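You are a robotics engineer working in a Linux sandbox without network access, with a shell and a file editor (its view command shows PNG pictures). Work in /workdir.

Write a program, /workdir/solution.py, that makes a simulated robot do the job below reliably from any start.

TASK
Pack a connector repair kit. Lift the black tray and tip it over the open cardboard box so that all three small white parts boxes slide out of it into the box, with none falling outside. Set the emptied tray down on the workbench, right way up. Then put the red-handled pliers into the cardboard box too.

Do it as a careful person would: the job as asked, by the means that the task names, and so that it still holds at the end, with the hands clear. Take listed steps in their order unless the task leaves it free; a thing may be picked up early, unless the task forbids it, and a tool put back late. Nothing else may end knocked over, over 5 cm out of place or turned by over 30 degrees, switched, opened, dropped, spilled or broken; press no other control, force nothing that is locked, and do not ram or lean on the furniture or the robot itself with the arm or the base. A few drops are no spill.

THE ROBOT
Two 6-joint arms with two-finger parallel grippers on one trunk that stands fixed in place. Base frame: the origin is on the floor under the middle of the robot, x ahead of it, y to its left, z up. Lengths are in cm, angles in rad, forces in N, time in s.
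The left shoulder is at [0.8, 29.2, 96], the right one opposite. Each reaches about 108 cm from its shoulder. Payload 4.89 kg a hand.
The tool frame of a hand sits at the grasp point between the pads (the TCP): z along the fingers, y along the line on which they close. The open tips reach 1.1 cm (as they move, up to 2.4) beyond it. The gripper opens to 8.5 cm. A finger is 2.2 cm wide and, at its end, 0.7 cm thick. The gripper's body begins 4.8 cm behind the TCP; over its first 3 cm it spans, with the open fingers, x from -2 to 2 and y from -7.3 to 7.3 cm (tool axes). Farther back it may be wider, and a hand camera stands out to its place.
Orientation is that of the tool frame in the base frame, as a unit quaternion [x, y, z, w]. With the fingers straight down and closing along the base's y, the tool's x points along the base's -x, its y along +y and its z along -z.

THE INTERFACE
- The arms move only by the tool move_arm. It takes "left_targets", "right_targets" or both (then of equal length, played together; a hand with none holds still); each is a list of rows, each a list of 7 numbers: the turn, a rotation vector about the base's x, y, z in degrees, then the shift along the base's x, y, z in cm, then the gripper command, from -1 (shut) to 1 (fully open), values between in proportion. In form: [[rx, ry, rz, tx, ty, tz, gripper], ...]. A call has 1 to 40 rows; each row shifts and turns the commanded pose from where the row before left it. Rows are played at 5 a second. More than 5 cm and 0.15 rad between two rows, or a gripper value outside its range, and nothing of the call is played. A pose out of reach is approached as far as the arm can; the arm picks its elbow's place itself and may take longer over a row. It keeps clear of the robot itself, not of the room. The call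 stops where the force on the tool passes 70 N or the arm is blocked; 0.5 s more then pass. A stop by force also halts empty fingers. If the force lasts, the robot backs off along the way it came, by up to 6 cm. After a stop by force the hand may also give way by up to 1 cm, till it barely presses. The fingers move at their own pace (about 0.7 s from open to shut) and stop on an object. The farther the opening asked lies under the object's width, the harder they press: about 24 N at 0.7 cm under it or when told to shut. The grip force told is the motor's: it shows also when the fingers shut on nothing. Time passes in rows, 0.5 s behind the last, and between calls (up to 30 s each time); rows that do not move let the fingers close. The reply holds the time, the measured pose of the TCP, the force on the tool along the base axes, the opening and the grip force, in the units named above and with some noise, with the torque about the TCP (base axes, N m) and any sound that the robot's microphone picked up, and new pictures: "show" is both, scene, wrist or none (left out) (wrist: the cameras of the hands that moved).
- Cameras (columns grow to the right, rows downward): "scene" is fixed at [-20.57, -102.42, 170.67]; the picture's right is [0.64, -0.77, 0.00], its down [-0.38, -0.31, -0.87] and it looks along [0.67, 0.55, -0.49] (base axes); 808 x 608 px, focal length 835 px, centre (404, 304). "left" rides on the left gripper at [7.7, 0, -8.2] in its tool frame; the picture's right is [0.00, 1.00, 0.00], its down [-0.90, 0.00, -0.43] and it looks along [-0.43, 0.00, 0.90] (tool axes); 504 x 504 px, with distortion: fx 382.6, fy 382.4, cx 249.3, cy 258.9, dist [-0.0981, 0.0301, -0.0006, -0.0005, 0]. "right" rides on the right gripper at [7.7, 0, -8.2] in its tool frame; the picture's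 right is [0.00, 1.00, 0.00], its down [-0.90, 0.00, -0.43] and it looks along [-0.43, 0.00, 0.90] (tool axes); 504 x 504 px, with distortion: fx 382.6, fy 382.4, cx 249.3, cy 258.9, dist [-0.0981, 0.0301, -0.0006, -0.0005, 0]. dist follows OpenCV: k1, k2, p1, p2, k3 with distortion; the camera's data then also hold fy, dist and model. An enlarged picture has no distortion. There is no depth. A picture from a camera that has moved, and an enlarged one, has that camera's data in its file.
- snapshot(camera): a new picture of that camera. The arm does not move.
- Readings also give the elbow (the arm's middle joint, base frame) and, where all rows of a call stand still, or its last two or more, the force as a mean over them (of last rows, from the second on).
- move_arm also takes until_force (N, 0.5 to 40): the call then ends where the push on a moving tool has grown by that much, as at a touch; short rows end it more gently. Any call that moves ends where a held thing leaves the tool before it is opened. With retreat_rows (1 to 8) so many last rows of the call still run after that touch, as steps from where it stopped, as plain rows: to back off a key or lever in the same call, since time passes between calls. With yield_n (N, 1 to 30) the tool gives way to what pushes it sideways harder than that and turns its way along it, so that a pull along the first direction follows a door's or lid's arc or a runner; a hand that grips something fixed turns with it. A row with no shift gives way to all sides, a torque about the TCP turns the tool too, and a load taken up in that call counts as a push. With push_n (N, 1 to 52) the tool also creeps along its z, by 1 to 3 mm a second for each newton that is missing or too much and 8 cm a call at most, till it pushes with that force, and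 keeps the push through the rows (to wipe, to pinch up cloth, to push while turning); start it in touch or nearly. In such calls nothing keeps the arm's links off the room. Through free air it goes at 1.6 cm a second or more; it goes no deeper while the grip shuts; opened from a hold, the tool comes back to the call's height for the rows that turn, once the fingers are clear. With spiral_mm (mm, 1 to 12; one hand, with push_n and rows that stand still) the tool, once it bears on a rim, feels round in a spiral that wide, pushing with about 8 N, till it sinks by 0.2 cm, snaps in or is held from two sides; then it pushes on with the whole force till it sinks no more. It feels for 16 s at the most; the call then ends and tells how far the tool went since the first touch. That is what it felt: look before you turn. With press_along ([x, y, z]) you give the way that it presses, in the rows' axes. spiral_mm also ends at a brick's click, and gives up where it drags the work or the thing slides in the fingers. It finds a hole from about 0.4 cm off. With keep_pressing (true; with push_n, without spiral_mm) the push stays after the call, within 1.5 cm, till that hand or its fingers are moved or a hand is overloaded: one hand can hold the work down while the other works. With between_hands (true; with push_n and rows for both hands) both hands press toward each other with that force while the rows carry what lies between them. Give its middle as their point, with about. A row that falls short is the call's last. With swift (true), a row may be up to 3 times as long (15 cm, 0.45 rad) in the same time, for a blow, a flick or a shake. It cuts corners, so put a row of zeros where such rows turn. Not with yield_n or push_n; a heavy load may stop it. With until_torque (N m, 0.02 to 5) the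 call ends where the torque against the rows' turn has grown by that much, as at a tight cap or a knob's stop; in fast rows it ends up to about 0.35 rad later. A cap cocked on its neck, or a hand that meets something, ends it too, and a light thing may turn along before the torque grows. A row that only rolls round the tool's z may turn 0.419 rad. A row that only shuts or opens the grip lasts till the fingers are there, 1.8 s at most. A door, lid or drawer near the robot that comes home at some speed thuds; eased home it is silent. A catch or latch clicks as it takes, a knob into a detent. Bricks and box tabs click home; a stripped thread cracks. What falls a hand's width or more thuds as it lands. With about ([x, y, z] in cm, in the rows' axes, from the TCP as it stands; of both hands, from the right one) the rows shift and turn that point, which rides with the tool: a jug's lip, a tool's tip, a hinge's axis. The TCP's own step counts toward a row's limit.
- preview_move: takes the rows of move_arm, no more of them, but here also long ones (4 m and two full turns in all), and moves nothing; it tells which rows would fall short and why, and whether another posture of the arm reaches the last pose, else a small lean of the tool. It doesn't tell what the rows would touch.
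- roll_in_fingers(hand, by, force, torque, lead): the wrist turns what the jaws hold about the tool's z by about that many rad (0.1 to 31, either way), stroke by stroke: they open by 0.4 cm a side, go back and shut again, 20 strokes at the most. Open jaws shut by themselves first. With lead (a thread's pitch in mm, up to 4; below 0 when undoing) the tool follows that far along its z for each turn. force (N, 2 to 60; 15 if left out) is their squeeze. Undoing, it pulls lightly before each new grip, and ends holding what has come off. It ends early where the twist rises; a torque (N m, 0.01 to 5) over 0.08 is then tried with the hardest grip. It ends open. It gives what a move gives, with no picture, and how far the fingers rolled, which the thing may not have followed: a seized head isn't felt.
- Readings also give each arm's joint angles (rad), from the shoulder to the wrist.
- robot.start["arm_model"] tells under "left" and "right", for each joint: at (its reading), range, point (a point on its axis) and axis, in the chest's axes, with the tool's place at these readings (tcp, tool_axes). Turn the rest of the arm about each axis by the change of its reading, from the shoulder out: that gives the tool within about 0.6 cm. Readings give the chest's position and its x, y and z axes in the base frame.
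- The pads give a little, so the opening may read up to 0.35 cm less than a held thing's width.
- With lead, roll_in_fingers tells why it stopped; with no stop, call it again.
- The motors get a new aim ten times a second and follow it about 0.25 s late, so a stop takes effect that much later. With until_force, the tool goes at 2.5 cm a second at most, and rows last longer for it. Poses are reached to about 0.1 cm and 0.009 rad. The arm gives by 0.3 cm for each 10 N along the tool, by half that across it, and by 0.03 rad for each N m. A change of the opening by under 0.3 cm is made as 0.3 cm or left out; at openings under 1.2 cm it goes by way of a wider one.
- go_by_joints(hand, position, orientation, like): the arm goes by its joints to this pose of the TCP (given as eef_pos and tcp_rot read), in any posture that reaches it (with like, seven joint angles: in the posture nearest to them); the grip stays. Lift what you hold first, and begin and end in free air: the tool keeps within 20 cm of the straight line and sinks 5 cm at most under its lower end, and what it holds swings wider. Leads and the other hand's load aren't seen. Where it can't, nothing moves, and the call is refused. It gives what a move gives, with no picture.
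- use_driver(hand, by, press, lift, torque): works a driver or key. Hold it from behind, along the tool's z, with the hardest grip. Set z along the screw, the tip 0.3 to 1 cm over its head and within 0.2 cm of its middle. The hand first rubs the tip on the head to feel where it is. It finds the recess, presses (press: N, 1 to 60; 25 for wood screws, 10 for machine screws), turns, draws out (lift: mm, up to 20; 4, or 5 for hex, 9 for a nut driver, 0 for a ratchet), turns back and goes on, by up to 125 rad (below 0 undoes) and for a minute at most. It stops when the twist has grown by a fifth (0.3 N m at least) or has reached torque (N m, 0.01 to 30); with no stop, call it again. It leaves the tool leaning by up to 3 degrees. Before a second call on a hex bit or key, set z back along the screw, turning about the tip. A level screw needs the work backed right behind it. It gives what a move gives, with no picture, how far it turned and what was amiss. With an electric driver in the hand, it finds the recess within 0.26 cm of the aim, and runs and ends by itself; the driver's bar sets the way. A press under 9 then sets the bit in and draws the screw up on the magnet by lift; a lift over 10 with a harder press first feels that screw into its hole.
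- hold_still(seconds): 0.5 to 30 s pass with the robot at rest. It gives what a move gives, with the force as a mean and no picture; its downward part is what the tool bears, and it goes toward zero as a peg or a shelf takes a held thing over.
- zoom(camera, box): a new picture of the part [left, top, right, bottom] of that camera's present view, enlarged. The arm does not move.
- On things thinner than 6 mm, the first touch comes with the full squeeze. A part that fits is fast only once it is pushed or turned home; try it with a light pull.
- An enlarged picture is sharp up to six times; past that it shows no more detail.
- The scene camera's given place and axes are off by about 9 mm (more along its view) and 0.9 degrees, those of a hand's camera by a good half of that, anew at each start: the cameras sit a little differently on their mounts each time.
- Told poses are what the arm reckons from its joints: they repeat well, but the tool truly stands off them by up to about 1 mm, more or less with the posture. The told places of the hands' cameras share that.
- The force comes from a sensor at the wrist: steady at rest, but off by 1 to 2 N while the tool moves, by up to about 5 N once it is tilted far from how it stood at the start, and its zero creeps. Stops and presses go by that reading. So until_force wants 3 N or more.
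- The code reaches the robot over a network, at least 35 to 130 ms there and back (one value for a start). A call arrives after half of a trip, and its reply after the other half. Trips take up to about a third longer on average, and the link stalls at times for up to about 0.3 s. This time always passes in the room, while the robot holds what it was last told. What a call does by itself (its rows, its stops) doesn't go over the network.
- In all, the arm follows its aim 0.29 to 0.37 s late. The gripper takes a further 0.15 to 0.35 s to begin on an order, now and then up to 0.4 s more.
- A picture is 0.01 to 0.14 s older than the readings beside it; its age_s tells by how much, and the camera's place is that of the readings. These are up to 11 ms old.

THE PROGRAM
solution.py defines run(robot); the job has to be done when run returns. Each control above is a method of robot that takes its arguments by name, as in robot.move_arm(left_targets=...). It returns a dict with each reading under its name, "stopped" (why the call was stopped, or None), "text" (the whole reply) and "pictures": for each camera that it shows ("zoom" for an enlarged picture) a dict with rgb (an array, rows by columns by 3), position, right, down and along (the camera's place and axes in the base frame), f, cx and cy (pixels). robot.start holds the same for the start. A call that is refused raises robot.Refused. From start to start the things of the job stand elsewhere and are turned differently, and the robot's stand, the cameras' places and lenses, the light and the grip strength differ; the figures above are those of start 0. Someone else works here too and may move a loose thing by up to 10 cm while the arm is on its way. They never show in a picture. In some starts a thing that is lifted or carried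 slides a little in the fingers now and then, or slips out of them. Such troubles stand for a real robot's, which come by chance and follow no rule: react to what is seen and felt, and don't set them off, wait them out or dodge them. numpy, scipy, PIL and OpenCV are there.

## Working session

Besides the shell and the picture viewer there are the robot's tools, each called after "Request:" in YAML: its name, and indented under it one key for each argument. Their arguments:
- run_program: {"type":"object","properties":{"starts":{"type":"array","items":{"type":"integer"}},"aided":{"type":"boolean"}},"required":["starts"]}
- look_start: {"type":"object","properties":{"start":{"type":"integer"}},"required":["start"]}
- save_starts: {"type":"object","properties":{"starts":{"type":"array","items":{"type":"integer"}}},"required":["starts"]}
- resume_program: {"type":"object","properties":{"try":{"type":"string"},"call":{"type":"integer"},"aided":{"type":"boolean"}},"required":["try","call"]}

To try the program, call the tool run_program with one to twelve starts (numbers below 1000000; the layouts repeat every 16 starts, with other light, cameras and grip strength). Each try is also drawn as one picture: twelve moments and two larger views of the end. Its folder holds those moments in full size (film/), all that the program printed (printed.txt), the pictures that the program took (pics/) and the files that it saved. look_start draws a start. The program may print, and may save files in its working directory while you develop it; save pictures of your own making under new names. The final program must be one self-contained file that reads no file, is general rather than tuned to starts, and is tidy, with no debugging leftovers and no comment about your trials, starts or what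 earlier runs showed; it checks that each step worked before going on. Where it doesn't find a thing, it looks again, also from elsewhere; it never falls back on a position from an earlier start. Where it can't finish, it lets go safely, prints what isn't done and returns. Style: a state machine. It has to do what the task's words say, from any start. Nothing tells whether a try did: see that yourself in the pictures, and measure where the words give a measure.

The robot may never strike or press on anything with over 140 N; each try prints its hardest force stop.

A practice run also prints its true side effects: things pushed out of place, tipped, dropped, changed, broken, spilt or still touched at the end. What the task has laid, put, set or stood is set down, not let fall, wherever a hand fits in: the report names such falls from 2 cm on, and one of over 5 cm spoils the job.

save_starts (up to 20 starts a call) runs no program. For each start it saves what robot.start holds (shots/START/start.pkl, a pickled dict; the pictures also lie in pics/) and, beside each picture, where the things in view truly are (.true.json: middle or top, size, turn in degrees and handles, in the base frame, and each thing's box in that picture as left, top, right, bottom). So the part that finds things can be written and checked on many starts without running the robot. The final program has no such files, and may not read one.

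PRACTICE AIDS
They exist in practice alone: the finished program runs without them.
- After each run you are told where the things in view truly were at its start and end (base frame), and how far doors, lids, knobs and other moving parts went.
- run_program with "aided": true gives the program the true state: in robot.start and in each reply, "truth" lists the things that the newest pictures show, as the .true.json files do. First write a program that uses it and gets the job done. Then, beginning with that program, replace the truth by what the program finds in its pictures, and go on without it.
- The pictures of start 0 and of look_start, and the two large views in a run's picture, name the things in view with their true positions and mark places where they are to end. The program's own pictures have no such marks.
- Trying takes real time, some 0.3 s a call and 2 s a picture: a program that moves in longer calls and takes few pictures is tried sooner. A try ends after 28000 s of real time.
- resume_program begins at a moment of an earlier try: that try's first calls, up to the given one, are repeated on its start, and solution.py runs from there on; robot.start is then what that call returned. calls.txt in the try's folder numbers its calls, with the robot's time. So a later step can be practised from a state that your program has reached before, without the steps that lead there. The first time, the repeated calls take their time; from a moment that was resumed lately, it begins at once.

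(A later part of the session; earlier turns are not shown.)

```bash
cd /workdir; cat src/d_hand.py
```

```text
# -------------------------------------------------------------------------------------- moving

TOOL_AXES = np.diag([-1.0, 1.0, -1.0])  # of the robot's tool frame, in a hand's own frame
FULL_OPENING = 8.5
CAMERA_MOUNT = np.array([-7.7, 0.0, 8.2])
CLEAR_SIGHT = 0.22  # from the fingers' direction to the middle of what they leave of the picture
ARM_LENGTH, WRIST_ASIDE, WRIST_LINK, TOOL_LENGTH = 81.7, 13.3, 10.0, 24.2
MOST_YAW = 2.5
TRAVEL_Z = 104.0  # an empty hand crosses the bench no lower than this


def tip_reach(opening):
    """How far the fingertips stand beyond the TCP."""
    return np.sqrt(5.7 ** 2 - (opening / 2 - 0.55) ** 2) - 3.27


def tip_drop(pose, opening):
    """How far the lowest corner of the fingertips hangs below the TCP."""
    return np.abs(axes_of(pose)[2]) @ [1.1, opening / 2 + 0.5, tip_reach(opening)]


def grasp_pose(thing, grasp, opening):
    """The pose of the hand in which its fingertips just touch what the thing lies on."""
    sunk = grasp.floor + tip_drop(grasp.line, opening) - grasp.line[2]
    return compose(thing.state, drawn_back(grasp.line, sunk / axes_of(grasp.line)[2, 2]))


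def camera_pose(eye, target, yaw):
    """The pose from which the hand camera, at `eye`, has `target` in the clear part of its view."""
    sight = unit(target - eye)
    ahead = np.arctan2(sight[:2] @ heading(yaw), -sight[2]) - CLEAR_SIGHT
    aside = np.arcsin(sight[:2] @ heading(yaw + np.pi / 2))
    pose = pose_at(eye, yaw, lean_toward(yaw, ahead) + lean_toward(yaw + np.pi / 2, aside))
    return shifted(pose, -axes_of(pose) @ CAMERA_MOUNT)


class Hand:
    """One arm with its gripper and camera.  `readings` is shared and kept up to date."""

    def __init__(self, robot, side, readings):
        self.robot, self.side, self.readings = robot, side, readings
        self.base = np.add(readings["chest position"], readings["arm_model"][side]["point"][0])
        self.outward = np.sign(self.base[1])
        self.tint = View(robot.start["pictures"][side], self.opening).tint
        self.asked_opening = FULL_OPENING
        self.held = None  # the thing in the fingers
        self.held_width = None
        self.hold = None  # the hand's pose in that thing's frame

    @property
    def pose(self):
        tool = Rotation.from_quat(self.readings[self.side + "_tcp_rot"]).as_matrix()
        return pose_from(self.readings[self.side + "_eef_pos"], tool @ TOOL_AXES)

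    @property
    def opening(self):
        return self.readings[self.side + "_gripper_width"]

    @property
    def held_pose(self):
        return compose(self.pose, relative(self.hold, np.zeros(6)))

    # ---- reach and room

    def wrist_joints(self, pose):
        """The middles of the wrist's three joints, from the hand inward."""
        up = axes_of(pose)[:, 2]
        last = pose[:3] + TOOL_LENGTH * up
        plan = (last - self.base)[:2]
        bearing = np.arctan2(plan[1], plan[0]) + self.outward * np.arcsin(
            min(1.0, WRIST_ASIDE / np.linalg.norm(plan)))
        aside = at_height(heading(bearing + np.pi / 2), 0)
        middle = last + WRIST_LINK * unit(np.cross(up, aside))
        return np.array([last, middle, middle + self.outward * WRIST_ASIDE * aside])

    def spare_reach(self, pose):
        """How much farther the arm could stretch at this pose."""
        return ARM_LENGTH - np.linalg.norm(self.wrist_joints(pose)[2] - self.base)

    def within_reach(self, pose, spare=1.0):
        """The pose, drawn toward the robot as far as the arm needs."""
        inward = at_height(unit((self.base - pose[:3])[:2]), 0)
        for _ in range(80):
            if self.spare_reach(pose) >= spare:
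                break
            pose = shifted(pose, 0.5 * inward)
        return pose

    def balls(self, pose, opening):
        """Balls (x, y, z, radius) that enclose the hand and the wrist."""
        finger = np.array([[0, opening / 2 + 0.4, 0.8 - tip_reach(opening), 1.2],
                           [0, opening / 2 + 1.3, 2.5, 1.5], [0, 4.4 + 0.11 * opening, 6.5, 2.0]])
        body = [[0, 0, 10, 4.3], [0, 0, 15, 4.5], [0, 0, 20, 4.5], [*CAMERA_MOUNT, 3.2]]
        balls = np.vstack([finger, finger * [1, -1, 1, 1], body])
        balls[:, :3] = to_base(pose, balls[:, :3])
        return np.vstack([balls, np.column_stack([self.wrist_joints(pose), np.full(3, 5.5)])])

    def room(self, pose, opening, box):
        """The hand's least margin at a pose, to the box, the bench and the end of its reach."""
        if abs(pose[5]) > MOST_YAW or self.spare_reach(pose) < 0.5:
            return -1.0
        balls = self.balls(pose, opening)
        bulky = balls[balls[:, 3] >= 2]
        return min(box.gap(balls), (bulky[:, 2] - bulky[:, 3]).min() - BENCH_Z)

    # ---- motion

    def play(self, rows, **options):
        """Send rows of turns and shifts; returns why the arm stopped early, or None."""
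        grip = 2 * self.asked_opening / FULL_OPENING - 1
        rows = [[*map(float, row), grip] for row in rows]
        for first in range(0, len(rows), 40):
            targets = {self.side + "_targets": rows[first:first + 40]}
            self.readings.update(self.robot.move_arm(**targets, **options))
            stopped = self.readings["stopped"]
            self.check_hold()
            if stopped:
                return stopped
        return None

    def between(self, start, end, count):
        """Poses from one to the other; the middle of a held thing goes straight."""
        middle = np.zeros(3) if self.held is None else to_local(self.hold, np.zeros(3))
        ends = [shifted(pose, axes_of(pose) @ middle) for pose in (start, end)]
        return [shifted(pose, -axes_of(pose) @ middle) for pose in np.linspace(*ends, count + 1)]

    def rows_through(self, poses, step, swing):
        rows = []
        for start, end in zip([self.pose, *poses], poses):
            change = end - start
            count = max(np.linalg.norm(change[:3]) / step, np.linalg.norm(change[3:]) / swing, 1)
            stops = self.between(start, end, int(np.ceil(count)))
            for a, b in zip(stops, stops[1:]):
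                turn = Rotation.from_matrix(axes_of(b) @ axes_of(a).T).as_rotvec(degrees=True)
                rows.append([*turn, *(b - a)[:3]])
        return rows

    def move(self, *poses, step=4.0, swing=0.12):
        """Go through these poses in free air, and check that the hand arrived."""
        stopped = self.play(self.rows_through(poses, step, swing) + [np.zeros(6)])
        miss = relative(poses[-1], self.pose)
        if np.linalg.norm(miss[:3]) > 1.5 or np.linalg.norm(miss[3:]) > 0.08:
            raise Setback(f"the {self.side} hand did not arrive ({stopped})")

    def feel(self, pose, force):
        """Go slowly toward a pose; True if the hand met something on the way."""
        return self.play(self.rows_through([pose], 0.5, 0.03), until_force=force) is not None

    def overhead(self, pose, height=TRAVEL_Z):
        return self.within_reach(raised(pose, max(height - pose[2], 0)))

    def travel(self, pose):
        """Take the empty hand to a pose by way of a safe height, opening it up there."""
        if self.pose[2] < TRAVEL_Z - 2:
            self.move(self.overhead(self.pose))
        self.asked_opening = FULL_OPENING
        self.move(*([self.overhead(pose)] if pose[2] < TRAVEL_Z else []), pose)

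    # ---- holding

    def open_to(self, opening):
        self.asked_opening, self.held = opening, None
        self.play([np.zeros(6)] * 2)

    def check_hold(self):
        if self.held is None or self.opening > 0.6 * self.held_width:
            return
        self.readings.update(self.robot.hold_still(seconds=0.5))  # the fingers are still closing
        self.held_width = self.opening
        if self.opening < 0.1:
            thing, self.held = self.held, None
            thing.state = state_at(*self.held_pose[:2], BENCH_Z, 0.0)
            raise Setback(f"{thing.name} slipped out of the fingers")

    def load(self):
        """The downward force on the hand at rest."""
        self.readings.update(self.robot.hold_still(seconds=0.5))
        load = -self.readings[self.side + "_mean force"][2]
        self.check_hold()
        return load

    def take(self, thing, grasp):
        """From just above, feel down round a thing, grip it and lift it clear."""
        first = grasp.openings[0]
        self.asked_opening = first
        self.move(drawn_back(grasp_pose(thing, grasp, first), 4.0), step=0.5)
        for opening, then in zip(grasp.openings, [*grasp.openings[1:], np.mean(grasp.width)]):
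            if opening != first:
                self.open_to(opening)
            touch = grasp_pose(thing, grasp, opening)
            if not self.feel(drawn_back(touch, -1.2), force=4.0):
                self.move(touch)
            if relative(touch, self.pose)[2] > (0.9 if thing.lies_on_bench() else 1.4):
                self.let_go(first)
                raise Setback(f"a finger landed on something at {thing.name}")
            growth = tip_drop(grasp.line, then) - tip_drop(grasp.line, opening)
            self.move(drawn_back(self.pose, max(growth, 0.1) + 0.15))
        empty = self.load()
        self.open_to(0.0)
        if not grasp.width[0] < self.opening < grasp.width[1]:
            self.let_go(first)
            raise Setback(f"the fingers missed {thing.name}")
        self.held, self.held_width, thing.is_set_down = thing, self.opening, False
        self.hold = relative(thing.state, self.pose)
        self.move(self.within_reach(raised(self.pose, 3.0), 0.3), step=1.0)
        if not thing.weights[0] < self.load() - empty < thing.weights[1]:
            self.lower(compose(thing.state, self.hold))
            self.let_go(first)
            raise Setback(f"the load did not feel like {thing.name}")

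    def lower(self, pose):
        """Feel the held thing down until it rests; returns how high above the pose that is.

        A thing that has turned in the fingers touches with one end first; pressing levels it.
        """
        height = np.inf
        for force in (4.0, 9.0, 9.0, 9.0):
            self.feel(raised(pose, -1.5), force)
            before, height = height, self.pose[2] - pose[2]
            if height < 0.4 or before - height < 0.15:
                break
        return height

    def let_go(self, opening=None):
        """Open the fingers a little and draw them clear."""
        self.open_to(opening or min(self.opening + 2.0, FULL_OPENING))
        self.move(self.within_reach(drawn_back(self.pose, 5.0), 0.3), step=1.5)

    # ---- looking

    def look(self):
        picture = self.robot.snapshot(camera=self.side)["pictures"][self.side]
        return View(picture, self.opening, self.tint)

    def aim(self, eye, target, yaw=0.0):
        """Point the camera at a target, from `eye` or from as near to it as the arm gets."""
        eye, target = np.array(eye, float), np.array(target, float)
        for _ in range(3):
            pose = camera_pose(eye, target, yaw)
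            reachable = self.within_reach(pose, 2.0)
            eye += (reachable - pose)[:3]
        self.travel(reachable)

    def look_from(self, eye, target, yaw=0.0):
        self.aim(eye, target, yaw)
        return self.look()
```

```bash
cd /workdir; cat src/e_job.py; cat dev/build.sh dev/wrap.py
```

```text
# ------------------------------------------------------------------------------------- the job

# Tilt of the tray (degrees), and its lip's offset beyond the box's middle and height over the rim.
# The wrist hangs low when the tray is upright, which sets the height.
POUR_PATH = np.array([[40, -6, 8], [65, -1.5, 9.5], [90, 3, 11], [108, 3, 11], [120, 3, 15]], float)
BRIM_TILT = 88  # the parts boxes still lie safely on the tray's wall
MOST_VISITS = 10  # of any one state


class Job:
    """The state machine.  Each state is a method that returns the next state.

    survey -> inspect_tray -> grip_tray -> carry_tray -> aim_tray -> tip_tray -> set_tray_down
           -> inspect_tray -> inspect_box -> inspect_pliers -> grip_pliers -> lay_pliers
           -> inspect_pliers
    """

    def __init__(self, robot):
        readings = dict(robot.start)
        self.troubles = (Setback, robot.Refused)
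        self.left, self.right = Hand(robot, "left", readings), Hand(robot, "right", readings)
        self.box = Box()
        self.tray, self.pliers = Tray(self.box), Pliers(self.box)
        self.views = None  # the latest pair of pictures
        self.watcher = self.watched = None  # the hand that watches the box, and what it sees
        self.home = None  # the tray's place on the bench
        self.tray_is_full = True
        self.contents = None
        self.open_items = {"parts": "tipping all three parts boxes into the cardboard box",
                           "tray": "setting the emptied tray down",
                           "pliers": "laying the pliers into the cardboard box"}

    def run(self):
        state, visits = self.survey, Counter()
        while state is not None and visits[state] < MOST_VISITS:
            visits[state] += 1
            try:
                state = state()
            except self.troubles as trouble:
                print(f"{state.__name__}: {trouble}")
                state = self.after_setback(state)
        self.withdraw()
        print("Not done: " + "; ".join(self.open_items.values()) if self.open_items else "Done.")

    def after_setback(self, state):
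        if self.left.held:
            return self.set_tray_down
        if self.right.held:
            return self.lay_pliers
        if state in (self.survey, self.inspect_box):
            return state
        if state in (self.inspect_pliers, self.grip_pliers, self.lay_pliers):
            return self.inspect_pliers
        return self.inspect_tray

    def withdraw(self):
        """Put back whatever is still held, and take both hands clear."""
        for hand in (self.left, self.right):
            try:
                if hand.held:
                    place = compose(hand.held.state, hand.hold)
                    self.carry(hand, place)
                    hand.lower(place)
                    hand.let_go()
                y = 0.75 * hand.base[1]
                hand.aim((54, y, 132), (76, y, BENCH_Z))
            except self.troubles as trouble:
                print(f"withdraw: {trouble}")

    # ---- looking

    def leads(self, hand, thing):
        """Where to look closely: where the thing was last seen, then what wide looks suggest."""
        if thing.state is not None:
            yield thing.state[:3]
        for y in thing.sweep:
            fit = thing.find([hand.look_from((56, y, 134), (77, y, BENCH_Z))])
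            if fit and fit.support > 0.45:
                yield fit.state[:3]
        if thing.box:
            yield thing.box.state[:3]

    def locate(self, hand, thing):
        """Find a thing in two close pictures."""
        if self.watcher is hand:
            self.watcher = None
        for lead in self.leads(hand, thing):
            for _ in range(2):
                target = at_height(lead, RIM_Z if thing is self.box else BENCH_Z)
                self.views = [hand.look_from(
                    (lead[0] - thing.eye_back, lead[1] + side * 6 * hand.outward, thing.eye_z), target)
                    for side in (1, -1)]
                fit = thing.find(self.views)
                if fit and thing.convinces(fit):
                    thing.state = fit.state
                    return
                if not fit or fit.support < 0.45 or np.linalg.norm((fit.state[:3] - lead)[:2]) < 4:
                    break
                lead = fit.state[:3]
        raise Setback(f"found no sign of {thing.name}")

    def watch_box(self, hand):
        """Put a hand beside the box, out of the other's way, with the box in its view."""
        x, y = self.box.state[:2]
        view = hand.look_from((x - 12, y + hand.outward * 36, 130), (x, y, RIM_Z - 2),
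                              -hand.outward * np.radians(70))
        self.watcher, self.watched = hand, self.box.fit([view], self.box.state).state

    def box_has_moved(self):
        """Compare the box with the watching hand's earlier picture, and follow it if it has moved."""
        view = self.watcher.look()
        fit = self.box.fit([view], self.watched, (2.5, 1.5, 0.8))
        if fit.support > 0.55 and not differ(self.watched, fit.state, 1.5, 0.1):
            return False
        fit = self.box.find([view])
        if not fit or fit.support < 0.55:
            raise Setback("the cardboard box is out of sight")
        change = fit.state - self.watched
        change[5] = wrap(change[5], np.pi)
        self.box.state, self.watched = self.box.state + change, self.watched + change
        return differ(change, np.zeros(6), 1.5, 0.1)

    # ---- taking and carrying

    def choose_grasp(self, hand, thing):
        """The cheapest grasp for which the hand has room and which has not failed yet."""
        options = []
        for grasp in thing.grasps(self.views):
            pose = grasp_pose(thing, grasp, grasp.openings[0])
            room = min(hand.room(pose, grasp.openings[0], self.box),
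                       hand.room(drawn_back(pose, 5.0), FULL_OPENING, self.box))
            failures = sum(not differ(pose, miss, 1.2, 0.2) for miss in thing.misses)
            if room > 0.3:
                options.append((grasp.cost + 0.15 * abs(pose[5]) + tilt_of(pose)
                                - 0.6 * min(room, 2.0) + 1.2 * failures, grasp))
        if not options:
            raise Setback(f"there is no room to take {thing.name}")
        return min(options, key=lambda option: option[0])[1]

    def pick_up(self, hand, thing):
        grasp = self.choose_grasp(hand, thing)
        pose = grasp_pose(thing, grasp, grasp.openings[0])
        thing.misses.append(pose)
        hand.travel(drawn_back(pose, 5.0))
        fit = thing.fit([hand.look()], thing.state, (1.8, 1.0, 0.6, 0.5))
        if (fit.support < 0.65 or fit.weakest < 0.3 or differ(thing.state, fit.state, 2.0, 0.12)
                or abs(fit.state[6] - thing.state[6]) > 0.06):
            raise Setback(f"a close look did not show {thing.name} in the same place")
        if self.box_has_moved():
            raise Setback("the cardboard box has moved")
        thing.state = fit.state
        hand.take(thing, grasp)
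        thing.misses.clear()

    def over_rim(self, hand, pose):
        """The pose, raised until the held thing would pass over the box."""
        held = np.append(compose(pose, relative(hand.hold, np.zeros(6))), 0)
        lowest = hand.held.vertices(held)[:, 2].min()
        return hand.overhead(pose, pose[2] + RIM_Z + hand.held.headroom - lowest)

    def across(self, hand, start, end):
        return [hand.within_reach(pose) for pose in hand.between(start, end, 8)]

    def carry(self, hand, pose, above=5.0):
        """Bring the held thing up, over and down to just above a pose."""
        hand.move(*self.across(hand, self.over_rim(hand, hand.pose), self.over_rim(hand, pose)),
                  hand.within_reach(raised(pose, above), 0.3), step=3.0, swing=0.1)

    # ---- the tray

    def survey(self):
        self.left.aim((56, 30, 134), (77, 30, BENCH_Z))
        self.locate(self.right, self.box)
        self.watch_box(self.right)
        return self.inspect_tray

    def inspect_tray(self):
        tray = self.tray
        self.locate(self.left, tray)
        if self.home is None:
            self.home = tray.state.copy()
        self.tray_is_full = tray.parts(self.views) > 0.3
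        if self.tray_is_full or not tray.is_set_down or not tray.lies_on_bench():
            return self.grip_tray
        del self.open_items["tray"]
        return self.inspect_box

    def grip_tray(self):
        self.pick_up(self.left, self.tray)
        hold = self.left.hold
        by_long_wall = abs(hold[1]) > 6.0 and hold[1] * np.cos(hold[5]) < 0 and tilt_of(hold) < 0.15
        return self.carry_tray if self.tray_is_full and by_long_wall else self.set_tray_down

    def pour_poses(self, *tilts):
        """The left hand's poses that tilt the tray toward the robot, with its lip over the box."""
        side = np.sign(self.left.hold[1])
        outward = wrap(self.box.state[5] + np.pi / 2, np.pi)
        lip = np.array([0, -side * TRAY_SIZE[1] / 2, TRAY_HEIGHT])
        poses = []
        for tilt in tilts:
            beyond, over = (np.interp(tilt, POUR_PATH[:, 0], POUR_PATH[:, i]) for i in (1, 2))
            tray = pose_at(at_height(self.box.state[:2] + beyond * heading(outward), RIM_Z + over),
                           outward - side * np.pi / 2, lean_toward(outward, np.radians(tilt)))
            poses.append(self.left.within_reach(
                compose(shifted(tray, -axes_of(tray) @ lip), self.left.hold)))
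        return poses

    def carry_tray(self):
        """Up over the free front strip of the bench, across to the box, and tilt to the brim."""
        hand = self.left
        top = hand.pose
        if self.box.distance(self.tray.vertices(self.tray.state)).min() > 5:
            top[0] += self.home[0] - 4.0 - self.tray.state[0]
        hand.move(*self.across(hand, self.over_rim(hand, top), *self.pour_poses(40)),
                  *self.pour_poses(52, 65, 78, BRIM_TILT), step=2.5, swing=0.08)
        return self.aim_tray

    def aim_tray(self):
        if not self.box_has_moved():
            return self.tip_tray
        self.left.move(*self.pour_poses(BRIM_TILT), step=2.0, swing=0.08)
        return self.aim_tray

    def tip_tray(self):
        hand = self.left
        lip = to_base(hand.held_pose, [0, -np.sign(hand.hold[1]) * TRAY_SIZE[1] / 2, TRAY_HEIGHT])
        if self.box.distance(lip) > -5.0:
            raise Setback("the tray's lip is not well over the box")
        hand.move(*self.pour_poses(108, 118), swing=0.036)
        hand.move(*self.pour_poses(108, 90, 65), step=3.0, swing=0.11)
        return self.set_tray_down

    def tray_place(self):
        """The left hand's pose that sets the tray down at its home, or as near as there is room."""
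        hand = self.left
        options = []
        for half, dx, dy in product((0, np.pi), (0, -1.5, -3, 2), (0, 2, -2, 4, -4)):
            tray = state_at(self.home[0] + dx, self.home[1] + dy, BENCH_Z, self.home[5] + half)
            pose = compose(tray, hand.hold)
            outline = to_base(tray, lattice(np.linspace(-11, 11, 9), np.linspace(-7.5, 7.5, 7), 0))
            room = min(hand.room(raised(pose, 5.0), 2.5, self.box), hand.room(pose, 2.5, self.box),
                       self.box.distance(outline).min() - FLAP_OUT)
            failures = sum(not differ(pose, miss, 3.0, 0.2) for miss in self.tray.misses)
            options.append((np.hypot(dx, dy) + 5 * abs(pose[5] - hand.pose[5]) + 10 * failures
                            + 100 * (room < 0.3) - 3 * min(room, 2.0), pose))
        return min(options, key=lambda option: option[0])[1]

    def set_tray_down(self):
        hand = self.left
        place = self.tray_place()
        self.carry(hand, place)
        if hand.lower(place) > 2.5:
            self.tray.misses.append(place)
            raise Setback("something is in the tray's place")
        self.tray.state[:6] = compose(place, relative(hand.hold, np.zeros(6)))
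        hand.let_go()
        self.tray.is_set_down = True
        return self.inspect_tray

    # ---- the pliers

    def inspect_box(self):
        self.locate(self.right, self.box)
        self.contents = self.box.contents(self.views)
        print("dbg in box", self.contents.sum() * self.box.cell ** 2 / PART_AREA)
        if self.contents.sum() * self.box.cell ** 2 > 2.2 * PART_AREA:
            del self.open_items["parts"]
        self.watch_box(self.left)
        return self.inspect_pliers

    def inspect_pliers(self):
        pliers = self.pliers
        self.locate(self.right, pliers)
        handles = pliers.vertices(pliers.state)
        is_inside = self.box.distance(handles).max() < 0 and handles[:, 2].max() < RIM_Z
        if not (is_inside and pliers.is_set_down):
            return self.grip_pliers
        del self.open_items["pliers"]
        return None

    def grip_pliers(self):
        self.pick_up(self.right, self.pliers)
        return self.lay_pliers

    def pliers_place(self):
        """The right hand's pose at the box's floor, where the pliers will lie flat and steady.

        That is across the tops of the parts boxes, or on a clear stretch of the floor.
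        """
        hand, box = self.right, self.box
        along = np.arange(-8.5, PLIERS_TIP, 0.5)
        footprint = lattice(along, np.arange(-2.5, 2.6, 0.5), 0)
        spots = lattice(np.arange(-4, 4.1), np.arange(-6, 6.1), 0).reshape(-1, 3)
        near_parts = cv2.dilate(self.contents.astype(np.uint8), np.ones((17, 17), np.uint8))
        options = []
        for yaw in np.radians(np.arange(0, 360, 15)):
            under = footprint @ rotation([0, 0, yaw]).T + spots[:, None, None]
            margins = -rectangle_distance(under, BOX_SIZE).max((1, 2)) - BOX_WALL
            cells = np.round((under - box.inside[0, 0]) / box.cell).astype(int)[..., :2]
            cells = tuple(np.moveaxis(np.clip(cells, 0, np.subtract(near_parts.shape, 1)), -1, 0))
            borne = self.contents[cells].mean(2)
            on_top = np.minimum(borne[:, along < -2].mean(1), borne[:, along > 2].mean(1))
            scores = np.maximum(on_top + borne.mean(1), 1.4 * ~near_parts[cells].any((1, 2)))
            options += [(score + 0.1 * min(margin, 4), spot, yaw)
                        for score, margin, spot in zip(scores, margins, spots) if margin > 1.8]
        places = []
        for score, spot, yaw in sorted(options, key=lambda option: -option[0]):
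            pose = compose(compose(box.state, pose_at(spot + [0, 0, 0.5], yaw)), hand.hold)
            room = min(hand.room(raised(pose, z), hand.opening + 2, box) for z in (0, 10))
            if room > 0.8 and all(differ(pose, miss, 3.0, 0.5) for miss in self.pliers.misses):
                places.append((score + 0.1 * min(room, 3) - 0.1 * abs(pose[5] - hand.pose[5]), pose))
            if len(places) == 20:
                break
        if not places:
            raise Setback("there is no room for the pliers in the box")
        return max(places, key=lambda place: place[0])[1]

    def lay_pliers(self):
        hand = self.right
        place = self.pliers_place()
        hand.move(*self.across(hand, self.over_rim(hand, hand.pose), self.over_rim(hand, place)),
                  step=3.0, swing=0.1)
        if self.box_has_moved():
            return self.lay_pliers
        hand.move(raised(place, 10.0), step=2.5)
        height = hand.lower(place)
        print("dbg touch", height)
        if height > (PART_HEIGHT + 2.0 if len(self.pliers.misses) < 2 else 9.0):
            self.pliers.misses.append(place)
            raise Setback("the pliers would not lie flat there")
        self.pliers.state[:6] = hand.held_pose
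        hand.let_go()
        self.pliers.is_set_down = True
        return self.inspect_pliers


def run(robot):
    Job(robot).run()
#!/bin/bash
cd /workdir; cat src/[a-e]_*.py > solution.py; [ "$1" = final ] || cat dev/wrap.py >> solution.py; python3 -m py_compile solution.py && echo built


# ---- development wrapper
import builtins as _b, pickle as _pk, sys as _sys, traceback as _tb
_log = open('log.txt', 'w')
def print(*a): _b.print('>>', *a, file=_log, flush=True)
class _Spy:
    def __init__(s, robot):
        s._r = robot; s.start = robot.start; s.Refused = robot.Refused; s.n = 0; s.last = {}; s.w = {'left':8.5,'right':8.5}; s.pics = [dict(n=0, name=['start'], cam=c, pic=robot.start['pictures'][c], truth=robot.start.get('truth'), w=8.5) for c in ('left','right')]
    def __getattr__(s, name):
        f = getattr(s._r, name)
        def call(**k):
            r = f(**k); s.n += 1
            s.w.update({h: r[h+'_gripper_width'] for h in s.w if h+'_gripper_width' in r})
            fr = _sys._getframe(1); names = []
            while fr and fr.f_code.co_name != 'run':
                names.append(fr.f_code.co_name); fr = fr.f_back
            line = f"{s.n} {'<'.join(n for n in names if n not in ('play','call'))} "
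            hs = ['left'] if 'left_targets' in k else ['right'] if 'right_targets' in k else ['left', 'right'] if name == 'hold_still' else []
            for h in hs:
                line += f"t={r['t']} {h[0]} {r[h+'_eef_pos']} F{r.get(h+'_mean force') or r[h+'_wrist_force']} T{r[h+'_wrist_torque']} w{r[h+'_gripper_width']} "
            if r.get('stopped'): line += 'STOP ' + r['stopped'][:110]
            if r.get('heard'): line += ' HEARD ' + str(r['heard'])
            for c, p in (r.get('pictures') or {}).items():
                s.pics.append(dict(n=s.n, name=names, cam=c, pic=p, truth=r.get('truth'), w=s.w.get(c)))
            pb = [(t['centre'], t['tilt']) for t in r.get('truth') or [] if t['name'] == 'parts box']
            for t in r.get('truth') or []:
                if t['name'] in ('black tray', 'pliers', 'open cardboard box'):
                    v = (t['centre'], t['yaw'], t['tilt'])
                    if s.last.get(t['name']) != v: line += f"\n      {t['name']} {v}"
                    s.last[t['name']] = v
            if len(pb) == 3 and pb != s.last.get('pb'): line += f"\n      parts {pb}"; s.last['pb'] = pb
            _b.print(line, file=_log, flush=True)
            return r
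        return call
_run = run
def run(robot):
    spy = _Spy(robot)
    try: _run(spy)
    except Exception: print(_tb.format_exc()); raise
    finally: _pk.dump(spy.pics, open('pics.pkl', 'wb'))
```

```bash
cd /workdir; dev/build.sh; cat dev/sum.py dev/dbg.py dev/mont.py; nproc
```

```text
built
import sys,glob,re
for f in sorted(glob.glob(f'/workdir/runs/{sys.argv[1]}*/log.txt'),key=lambda f:int(f.split('start')[1].split('/')[0])):
    L=open(f).read().split('\n'); print('==',f.split('/')[-2])
    for i,l in enumerate(L):
        if 'held thing left' in l or 'blocked' in l or '70 N' in l:
            print('  ',l[:95]); 
            for m in L[i+1:i+4]:
                if m.startswith('      '): print(m[:130])
                else: break
        elif l.startswith('>>') and not re.match(r'>> (tray weighs|pliers|watch|set down|parts in tray 0.0|in box|touch at 4|Done|dbg)',l): print('  ',l[:150])
from tv import *
from lib import save
def pics(run): return pickle.load(open(glob.glob(f'/workdir/runs/{run}*/pics.pkl')[-1],'rb'))
def views(run):
    tint={}; out=[]
    for p in pics(run):
        c=p['cam']; v=View(p['pic'],p['w'],tint.get(c)); tint[c]=v.tint; out.append((p,v))
    return out
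def rgb(a): return np.repeat((np.clip(np.nan_to_num(a),0,1)*255).astype(np.uint8)[...,None],3,2)
import sys
from PIL import Image, ImageDraw
def mont(files, out, cols=3, w=None, label=True):
    ims=[Image.open(f).convert('RGB') for f in files]
    if w: ims=[i.resize((w,int(i.height*w/i.width)),Image.LANCZOS) for i in ims]
    W=max(i.width for i in ims);H=max(i.height for i in ims)
    rows=(len(ims)+cols-1)//cols
    o=Image.new('RGB',(W*cols,H*rows))
    for k,i in enumerate(ims):
        if label: ImageDraw.Draw(i).text((3,3),'/'.join(files[k].split('/')[-3:]),fill=(255,255,0))
        o.paste(i,((k%cols)*W,(k//cols)*H))
    o.save(out)
if __name__=='__main__':
    mont(sys.argv[4:],sys.argv[1],int(sys.argv[2]),int(sys.argv[3]) or None)
2
```

Request:
run_program:
  starts: [0,1]
  aided: true

```text
start 0: the program ran to its end; ended at 130 s after 75 calls; force stops 0; side effects: none; picture: runs/013_start0/film.png
truly, at the start (base frame, cm): black tray middle [77.0, 30.0, 76.5], turned -90.0 degrees; open cardboard box middle [78.7, -5.2, 83.0], turned -90.0 degrees; parts box middle [77.0, 36.5, 77.1], turned 0.0 degrees; parts box middle [77.0, 30.0, 77.1], turned 0.0 degrees; parts box middle [77.0, 23.5, 77.1], turned 0.0 degrees; workbench top [77.5, -27.0, 75.0], turned -90.0 degrees; pliers middle [82.4, -56.9, 75.8], turned -135.0 degrees
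truly, at the end (base frame, cm): black tray middle [76.1, 29.0, 76.5], turned -90.0 degrees; open cardboard box middle [78.4, -5.2, 83.0], turned -90.0 degrees; parts box middle [74.4, -1.4, 77.3], turned -167.0 degrees; parts box middle [77.0, -7.0, 77.3], turned -170.0 degrees; parts box middle [78.0, -13.2, 77.3], turned -174.0 degrees; workbench top [77.5, -27.0, 75.0], turned -90.0 degrees; pliers middle [75.4, -6.2, 79.9], turned -76.0 degrees
truly, parts that move: water spray bottle trigger turns from 0 (shut) to 20 (open) degrees: -0 at the start, -0 to -0 on the way, -0 at the end; ferrule polisher power switch turns from 0 (shut) to 48 (open) degrees: -0 at the start, -0 to -0 on the way, -0 at the end; ferrule polisher start button slides from 0 (shut) to 3 (open) mm: -0 at the start, -0 to -0 on the way, -0 at the end; temperature controller heat dial turns from 0 (shut) to 240 (open) degrees: 80 at the start, 80 to 80 on the way, 80 at the end; temperature controller heater switch turns from 0 (shut) to 48 (open) degrees: -0 at the start, -0 to -0 on the way, -0 at the end; temperature controller power switch turns from 0 (shut) to 48 (open) degrees: -0 at the start, -0 to -0 on the way, -0 at the end; ferrule polisher time dial turns from 0 (shut) to 160 (open) degrees: 0 at the start, 0 to 0 on the way, 0 at the end; polisher platen turns from 0 (shut) to 360 (open) degrees: -0 at the start, -0 to -0 on the way, -0 at the end

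start 1: the program ran to its end; ended at 143 s after 84 calls; force stops 0; side effects: none; picture: runs/013_start1/film.png
truly, at the start (base frame, cm): black tray middle [82.0, 30.0, 76.5], turned -90.0 degrees; open cardboard box middle [83.7, -5.2, 83.0], turned -90.0 degrees; parts box middle [82.0, 36.5, 77.1], turned 0.0 degrees; parts box middle [82.0, 30.0, 77.1], turned 0.0 degrees; parts box middle [82.0, 23.5, 77.1], turned 0.0 degrees; workbench top [82.5, -27.0, 75.0], turned -90.0 degrees; pliers middle [81.9, -31.7, 75.8], turned 74.0 degrees
truly, at the end (base frame, cm): black tray middle [82.7, 30.1, 76.5], turned -90.0 degrees; open cardboard box middle [83.8, -5.2, 83.0], turned -90.0 degrees; parts box middle [81.2, 2.4, 77.3], turned -179.0 degrees; parts box middle [81.9, -3.7, 77.3], turned -175.0 degrees; parts box middle [82.0, -10.7, 77.3], turned 178.0 degrees; workbench top [82.5, -27.0, 75.0], turned -90.0 degrees; pliers middle [82.4, -3.9, 79.9], turned 100.0 degrees
truly, parts that move: ferrule polisher power switch turns from 0 (shut) to 48 (open) degrees: -0 at the start, -0 to -0 on the way, -0 at the end; temperature controller heat dial turns from 0 (shut) to 240 (open) degrees: 80 at the start, 80 to 80 on the way, 80 at the end; ferrule polisher start button slides from 0 (shut) to 3 (open) mm: -0 at the start, -0 to -0 on the way, -0 at the end; temperature controller heater switch turns from 0 (shut) to 48 (open) degrees: -0 at the start, -0 to -0 on the way, -0 at the end; temperature controller power switch turns from 0 (shut) to 48 (open) degrees: -0 at the start, -0 to -0 on the way, -0 at the end; ferrule polisher time dial turns from 0 (shut) to 160 (open) degrees: 0 at the start, 0 to 0 on the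 way, 0 at the end; polisher platen turns from 0 (shut) to 360 (open) degrees: -0 at the start, -0 to -0 on the way, -0 at the end; water spray bottle trigger turns from 0 (shut) to 20 (open) degrees: -0 at the start, -0 to -0 on the way, -0 at the end
```

```bash
cd /workdir; cut -c1-200 runs/013_start0/log.txt | grep -v '^      ' ; grep '>>' runs/013_start1/log.txt
```

```text
1 move<travel<aim<survey t=2.4 l [64.67, 30.11, 126.8] F[-0.3, -0.3, -1.0] T[0.03, -0.07, 0.0] w8.52 
2 move<travel<aim<look_from<leads<locate<survey t=4.8 r [64.66, -8.03, 126.75] F[0.3, 0.0, 0.0] T[-0.02, 0.02, 0.01] w8.52 
3 look<look_from<leads<locate<survey 
4 move<travel<aim<look_from<locate<survey t=6.6 r [73.41, -11.65, 124.76] F[0.0, -0.2, 0.4] T[0.01, 0.0, 0.03] w8.52 
5 look<look_from<locate<survey 
6 move<travel<aim<look_from<locate<survey t=8.1 r [67.24, -5.67, 126.0] F[0.5, -0.7, -0.4] T[0.08, 0.04, 0.05] w8.52 
7 look<look_from<locate<survey 
8 move<travel<aim<look_from<watch_box<survey t=11.8 r [70.04, -30.9, 126.86] F[0.0, 0.9, 0.0] T[-0.11, -0.01, 0.02] w8.52 
9 look<look_from<watch_box<survey 
10 move<travel<aim<look_from<leads<locate<inspect_tray t=12.9 l [64.65, 30.03, 126.79] F[-0.3, 0.2, -0.3] T[-0.03, -0.05, 0.0] w8.52 
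11 look<look_from<leads<locate<inspect_tray 
12 move<travel<aim<look_from<locate<inspect_tray t=15.4 l [77.77, 34.54, 107.15] F[-0.3, -0.8, -0.8] T[0.09, -0.03, -0.01] w8.52 
13 look<look_from<locate<inspect_tray 
14 move<travel<aim<look_from<locate<inspect_tray t=17.1 l [77.8, 25.04, 107.24] F[0.3, 0.2, -0.1] T[-0.06, 0.04, 0.03] w8.52 
15 look<look_from<locate<inspect_tray 
16 move<travel<pick_up<grip_tray t=22.3 l [83.38, 29.79, 82.75] F[0.3, -0.3, -0.2] T[0.02, 0.04, 0.01] w8.52 
17 look<pick_up<grip_tray 
18 look<box_has_moved<pick_up<grip_tray 
19 move<take<pick_up<grip_tray t=24.2 l [84.3, 30.82, 81.75] F[0.8, -1.2, -0.4] T[0.16, 0.09, 0.01] w2.52 
20 feel<take<pick_up<grip_tray t=26.9 l [84.4, 30.84, 77.74] F[-0.2, -0.8, 1.1] T[0.12, -0.02, -0.01] w2.56 STOP stopped in row 11 (left hand): the force on the tool changed by as much as was asked; t
21 move<take<pick_up<grip_tray t=27.9 l [84.41, 30.85, 77.95] F[0.7, -1.0, -0.6] T[0.14, 0.11, 0.02] w2.52 
22 load<take<pick_up<grip_tray t=29.0 l [84.41, 30.85, 77.95] F[0.62, -0.99, -0.47] T[0.13, 0.1, 0.01] w2.52 t=29.0 r [70.06, -30.86, 126.85] F[-0.16, 0.57, -0.11] T[-0.08, -0.06, 0.02] w8.52 
23 open_to<take<pick_up<grip_tray t=30.7 l [84.41, 30.85, 77.95] F[0.67, -0.98, -0.47] T[0.24, 0.11, -0.01] w0.29 
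24 move<take<pick_up<grip_tray t=32.1 l [84.35, 30.78, 80.95] F[0.3, 0.2, -3.2] T[0.01, -0.16, 0.01] w0.29 
25 load<take<pick_up<grip_tray t=33.2 l [84.35, 30.79, 80.96] F[0.46, 0.09, -3.14] T[0.0, -0.14, 0.0] w0.32 t=33.2 r [70.06, -30.86, 126.84] F[-0.11, 0.58, -0.19] T[-0.06, -0.05, 0.03] w8.52 
26 move<carry_tray t=41.2 l [81.66, -4.99, 116.84] F[1.6, -0.9, -3.7] T[0.06, -0.08, 0.2] w0.29 
27 look<box_has_moved<aim_tray 
28 move<tip_tray t=45.6 l [74.47, -5.0, 118.49] F[3.3, -0.9, -4.1] T[0.01, -0.45, 0.19] w0.29  HEARD thud, thud
29 move<tip_tray t=48.2 l [83.26, -4.99, 114.0] F[1.2, -0.5, -1.5] T[0.08, 0.04, 0.12] w0.29 
30 move<carry<set_tray_down t=53.5 l [83.52, 29.88, 82.95] F[0.0, 0.5, -1.2] T[-0.07, -0.12, 0.0] w0.29 
31 feel<lower<set_tray_down t=56.3 l [83.51, 29.83, 78.93] F[0.8, -0.2, -0.3] T[0.01, 0.04, 0.0] w0.29 STOP stopped in row 11 (left hand): the force on the tool changed by as much as was asked; the co
32 feel<lower<set_tray_down t=57.4 l [83.52, 29.83, 78.92] F[-0.7, -1.0, 0.3] T[0.09, -0.05, 0.03] w0.29 STOP stopped in row 3 (left hand): the force on the tool changed by as much as was asked; the c
33 open_to<let_go<set_tray_down t=59.0 l [83.53, 29.84, 78.92] F[-0.19, -0.53, -0.73] T[0.04, -0.06, 0.01] w2.28 
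34 move<let_go<set_tray_down t=60.7 l [83.49, 29.83, 83.89] F[-0.3, -0.4, -0.8] T[0.04, -0.04, 0.0] w2.28 
35 move<travel<aim<look_from<locate<inspect_tray t=62.8 l [83.46, 29.84, 103.99] F[0.2, -0.6, -0.3] T[0.07, 0.03, -0.02] w2.28 
36 move<travel<aim<look_from<locate<inspect_tray t=66.4 l [78.05, 34.64, 107.21] F[0.7, -0.9, -0.6] T[0.13, 0.12, -0.04] w8.52 
37 look<look_from<locate<inspect_tray 
38 move<travel<aim<look_from<locate<inspect_tray t=68.0 l [77.82, 25.01, 107.21] F[0.3, 0.3, -0.4] T[-0.07, 0.04, 0.03] w8.52 
39 look<look_from<locate<inspect_tray 
40 move<travel<aim<look_from<locate<inspect_box t=71.2 r [73.31, -11.69, 124.73] F[-0.4, 0.1, 0.1] T[-0.02, -0.08, 0.01] w8.52 
41 look<look_from<locate<inspect_box 
42 move<travel<aim<look_from<locate<inspect_box t=72.8 r [67.24, -5.82, 125.97] F[0.4, -0.6, -0.1] T[0.06, 0.03, 0.04] w8.52 
43 look<look_from<locate<inspect_box 
>> dbg in box 3.213636363636364
44 move<travel<aim<look_from<watch_box<inspect_box t=76.3 l [69.73, 20.75, 126.71] F[-0.3, -1.8, -1.3] T[0.19, -0.02, 0.05] w8.52 
45 look<look_from<watch_box<inspect_box 
46 move<travel<aim<look_from<leads<locate<inspect_pliers t=79.1 r [64.64, -40.07, 126.8] F[0.6, -0.1, 0.2] T[0.01, 0.08, 0.01] w8.52 
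47 look<look_from<leads<locate<inspect_pliers 
48 move<travel<aim<look_from<locate<inspect_pliers t=82.3 r [82.43, -61.58, 107.56] F[-0.3, 0.9, 0.5] T[-0.12, -0.05, 0.0] w8.52 
49 look<look_from<locate<inspect_pliers 
50 move<travel<aim<look_from<locate<inspect_pliers t=83.8 r [84.44, -52.46, 107.21] F[-0.1, -0.5, -0.1] T[0.05, -0.01, -0.05] w8.52 
51 look<look_from<locate<inspect_pliers 
52 move<travel<pick_up<grip_pliers t=87.7 r [82.37, -57.57, 81.7] F[-0.2, 0.2, 0.7] T[-0.04, -0.03, -0.01] w8.52 
53 look<pick_up<grip_pliers 
54 look<box_has_moved<pick_up<grip_pliers 
55 move<take<pick_up<grip_pliers t=89.2 r [82.46, -57.67, 80.75] F[0.0, 0.0, 0.6] T[-0.01, 0.01, 0.0] w6.6 
56 feel<take<pick_up<grip_pliers t=91.9 r [82.44, -57.67, 76.77] F[-0.2, -0.3, 2.1] T[0.03, 0.01, 0.01] w6.65 STOP stopped in row 10 (right hand): the force on the tool changed by as much as was asked
57 move<take<pick_up<grip_pliers t=92.9 r [82.45, -57.67, 77.32] F[0.3, 0.0, 0.0] T[-0.01, 0.04, -0.01] w6.6 
58 load<take<pick_up<grip_pliers t=94.0 l [69.73, 20.74, 126.72] F[0.01, -1.02, -1.66] T[0.09, -0.03, 0.04] w8.52 t=94.0 r [82.45, -57.66, 77.33] F[-0.01, -0.13, 0.08] T[-0.01, 0.0, -0.02] w6.6 
59 open_to<take<pick_up<grip_pliers t=96.0 r [82.46, -57.66, 77.36] F[-0.06, -0.26, 0.29] T[0.04, -0.01, -0.02] w4.92 
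60 move<take<pick_up<grip_pliers t=97.5 r [82.46, -57.68, 80.37] F[0.0, -0.2, -2.4] T[0.0, 0.03, -0.02] w4.92 
61 load<take<pick_up<grip_pliers t=98.5 l [69.74, 20.74, 126.71] F[-0.14, -0.93, -1.79] T[0.06, -0.02, 0.02] w8.52 t=98.5 r [82.45, -57.68, 80.35] F[0.14, 0.13, -2.39] T[-0.04, 0.03, -0.02] w4.92 
62 move<lay_pliers t=105.9 r [76.21, -6.48, 101.57] F[0.1, -0.6, -2.5] T[0.04, 0.0, -0.01] w4.92 
63 look<box_has_moved<lay_pliers 
64 move<lay_pliers t=108.1 r [76.22, -6.53, 87.87] F[0.0, 0.0, -1.4] T[-0.03, -0.02, -0.01] w4.92 
65 feel<lower<lay_pliers t=111.8 r [76.19, -6.44, 81.44] F[-0.1, -0.3, -1.0] T[0.0, 0.01, 0.0] w4.92 STOP stopped in row 15 (right hand): the force on the tool changed by as much as was asked; the com
66 feel<lower<lay_pliers t=112.9 r [76.2, -6.44, 81.44] F[-0.8, 0.0, -0.2] T[0.0, -0.02, 0.01] w4.92 STOP stopped in row 3 (right hand): the force on the tool changed by as much as was asked; the comm
>> dbg touch 3.5799999937775198
67 open_to<let_go<lay_pliers t=114.3 r [76.2, -6.43, 81.39] F[-0.11, -0.35, 0.31] T[0.02, 0.04, 0.01] w6.91 
68 move<let_go<lay_pliers t=116.0 r [76.16, -6.46, 86.37] F[0.3, 0.1, -0.4] T[-0.03, 0.05, -0.03] w6.91 
69 move<travel<aim<look_from<locate<inspect_pliers t=117.8 r [76.13, -6.44, 104.08] F[-0.1, 0.1, -0.1] T[-0.01, -0.01, -0.02] w6.91 
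70 move<travel<aim<look_from<locate<inspect_pliers t=121.9 r [78.12, -10.79, 107.08] F[-0.1, 0.4, 0.2] T[-0.06, 0.0, -0.01] w8.52 
71 look<look_from<locate<inspect_pliers 
72 move<travel<aim<look_from<locate<inspect_pliers t=123.5 r [74.5, -3.14, 107.9] F[0.4, -0.2, 0.0] T[0.01, 0.06, -0.01] w8.52 
73 look<look_from<locate<inspect_pliers 
74 move<travel<aim<withdraw t=126.8 l [62.91, 31.51, 125.12] F[0.5, -0.8, 0.4] T[0.1, 0.08, 0.02] w8.52 
75 move<travel<aim<withdraw t=129.6 r [62.84, -31.43, 125.09] F[0.0, -0.1, -0.4] T[0.01, 0.0, 0.0] w8.52 
>> Done.
>> dbg in box 3.140909090909091
>> grip_pliers: a close look did not show the pliers in the same place
>> dbg touch 3.6499999999999915
>> Done.
```

View /workdir/runs/013_start0/film.png

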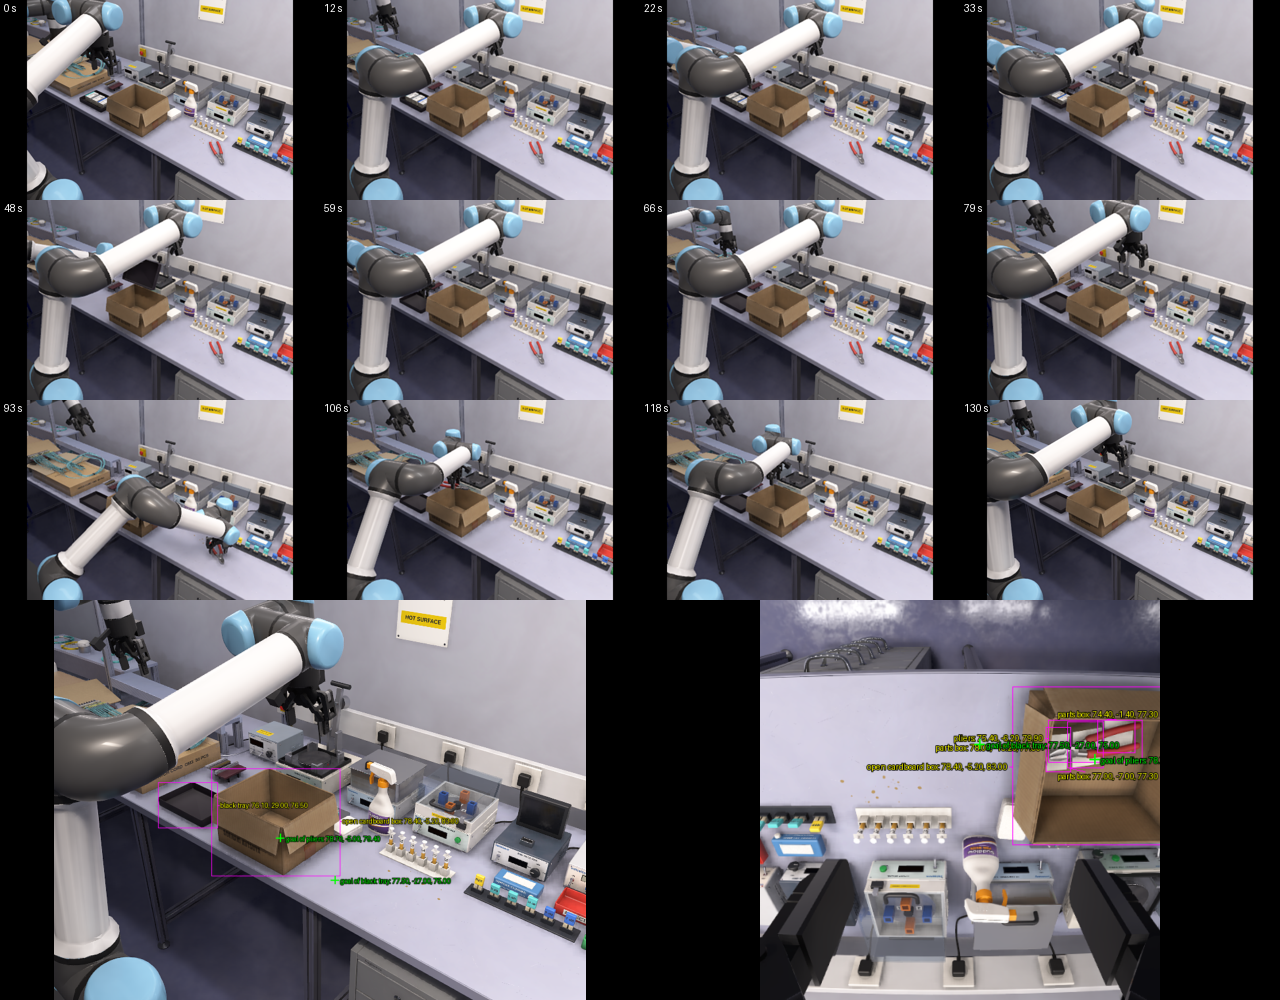

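```bash
cd /workdir; cat dev/tv.py; grep -A3 -E '^(2[4-9]|3[0-4]) ' runs/013_start0/log.txt | grep '^      ' | cut -c1-160; echo; grep -n -B12 -A6 'close look' runs/013_start1/log.txt | cut -c1-160
```

```text
import sys,time,pickle,json,glob,numpy as np
exec(''.join(open(f).read() for f in sorted(glob.glob('/workdir/src/[a-e]_*.py'))))
NAMES={'black tray':Tray,'open cardboard box':Box,'pliers':Pliers}
def truth(T,name):
    t=[t for t in T or [] if t['name']==name]
    if not t: return None
    t=t[0]; p=state_at(*t['centre'][:2],75,np.radians(t['yaw']))
    if name=='pliers': p[:3]=to_base(p,[0,0.75,0])
    return p
def err(p,t,per=np.pi):
    return None if p is None else np.r_[to_local(t,p[:3]),np.degrees([tilt_of(p),wrap(p[5]-t[5],per),p[6]])]
def start_tint(start,cam):
    return View(pickle.load(open(f'/workdir/shots/{start}/start.pkl','rb'))['pictures'][cam],8.5).tint
np.set_printoptions(precision=2,suppress=True,linewidth=200)
if __name__=='__main__':
  import data
  D=data.load(); res={}; t0=time.time()
  for s in sorted({d['start'] for d in D}):
    tint={c:start_tint(s,c) for c in('left','right')}
    V={d['name']:View(d['pic'],d['width'],tint[d['cam']]) for d in D if d['start']==s}
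    T=[t for e in D if e['start']==s for t in e['truth']]
    for name,sets in [('black tray',[['surveyL'],['tray_hi'],['tray_hi','surveyL'],'tray_mid','tray_lo']),('open cardboard box',[['box'],['box_side'],'box_side']),('pliers',[['surveyR'],['pl_hi'],['pl_hi','surveyR'],'pl_mid','pl_lo'])]:
        th=NAMES[name](); t=truth(T,name)
        for k in sets:
            t1=time.time()
            f=th.fit([V[k]],t+[0.5,-0.5,0,0,0,0.02,0],(1.8,1,.6,.5)) if isinstance(k,str) else th.find([V[n] for n in k])
            res.setdefault((name,str(k)),[]).append(np.r_[err(f.state,t,2*np.pi if name=='pliers' else np.pi),f[1:],time.time()-t1])
  for k,r in res.items():
    r=np.array(r); print(k,'\n   mean',r.mean(0),'\n   max ',np.abs(r).max(0),'min',r[:,6:9].min(0))
      black tray ([77.0, 29.9, 79.3], -90.0, 1)
      parts [([76.9, 36.4, 80.0], 1), ([76.9, 29.9, 80.0], 1), ([77.0, 23.4, 80.0], 1)]
      parts [([76.9, 36.4, 80.0], 1), ([77.0, 29.9, 80.0], 1), ([77.0, 23.4, 80.0], 1)]
      black tray ([83.3, -5.9, 109.4], -88.0, 88)
      parts [([82.3, 0.5, 106.0], 88), ([82.5, -5.8, 106.0], 88), ([82.7, -12.2, 106.0], 88)]
      black tray ([79.6, -5.9, 113.0], -88.0, 118)
      open cardboard box ([78.4, -5.2, 83.0], -90.0, 0)
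      parts [([74.4, -1.4, 77.3], 180), ([77.0, -7.0, 77.3], 180), ([78.0, -13.2, 77.3], 180)]
      black tray ([81.9, -5.9, 106.6], -88.0, 65)
      black tray ([76.1, 29.0, 80.3], -90.0, 3)
      black tray ([76.1, 28.9, 76.5], -90.0, 0)
      black tray ([76.1, 29.0, 76.5], -90.0, 0)

60-43 move<travel<aim<look_from<watch_box<inspect_box t=76.2 l [75.16, 21.26, 126.83] F[-0.1, 0.0, -1.6] T[-0.1, -0.05, -0.02] w8.51 
61-44 look<look_from<watch_box<inspect_box 
62-45 move<travel<aim<look_from<leads<locate<inspect_pliers t=79.0 r [64.64, -39.95, 126.77] F[0.4, 0.8, 0.5] T[-0.12, 0.07, -0.02] w8.51 
63-46 look<look_from<leads<locate<inspect_pliers 
64-47 move<travel<aim<look_from<locate<inspect_pliers t=81.6 r [82.01, -36.15, 107.15] F[-0.2, -1.2, 0.7] T[0.14, -0.06, -0.03] w8.51 
65-48 look<look_from<locate<inspect_pliers 
66-49 move<travel<aim<look_from<locate<inspect_pliers t=83.2 r [81.98, -26.66, 107.26] F[0.3, -0.9, 1.2] T[0.13, 0.01, -0.03] w8.51 
67-50 look<look_from<locate<inspect_pliers 
68-51 move<travel<pick_up<grip_pliers t=87.9 r [80.59, -31.1, 81.66] F[0.8, -0.4, 0.9] T[0.05, 0.11, 0.0] w8.51 
69-      pliers ([80.4, -37.9, 75.8], 46.0, 1)
70-52 look<pick_up<grip_pliers 
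71-      pliers ([80.1, -38.5, 75.8], 40.0, 1)
72:>> grip_pliers: a close look did not show the pliers in the same place
73-53 move<travel<aim<look_from<locate<inspect_pliers t=90.1 r [80.59, -31.08, 103.97] F[0.0, -0.5, -0.5] T[0.06, 0.0, -0.01] w8.51 
74-      pliers ([79.2, -40.1, 75.8], 29.0, 1)
75-54 move<travel<aim<look_from<locate<inspect_pliers t=93.2 r [82.31, -36.16, 107.17] F[-0.4, -0.7, -0.3] T[0.11, -0.05, -0.01] w8.51 
76-55 look<look_from<locate<inspect_pliers 
77-56 move<travel<aim<look_from<locate<inspect_pliers t=94.9 r [82.28, -26.62, 107.14] F[-0.1, -0.9, 0.4] T[0.11, -0.02, 0.0] w8.51 
78-57 look<look_from<locate<inspect_pliers 
```

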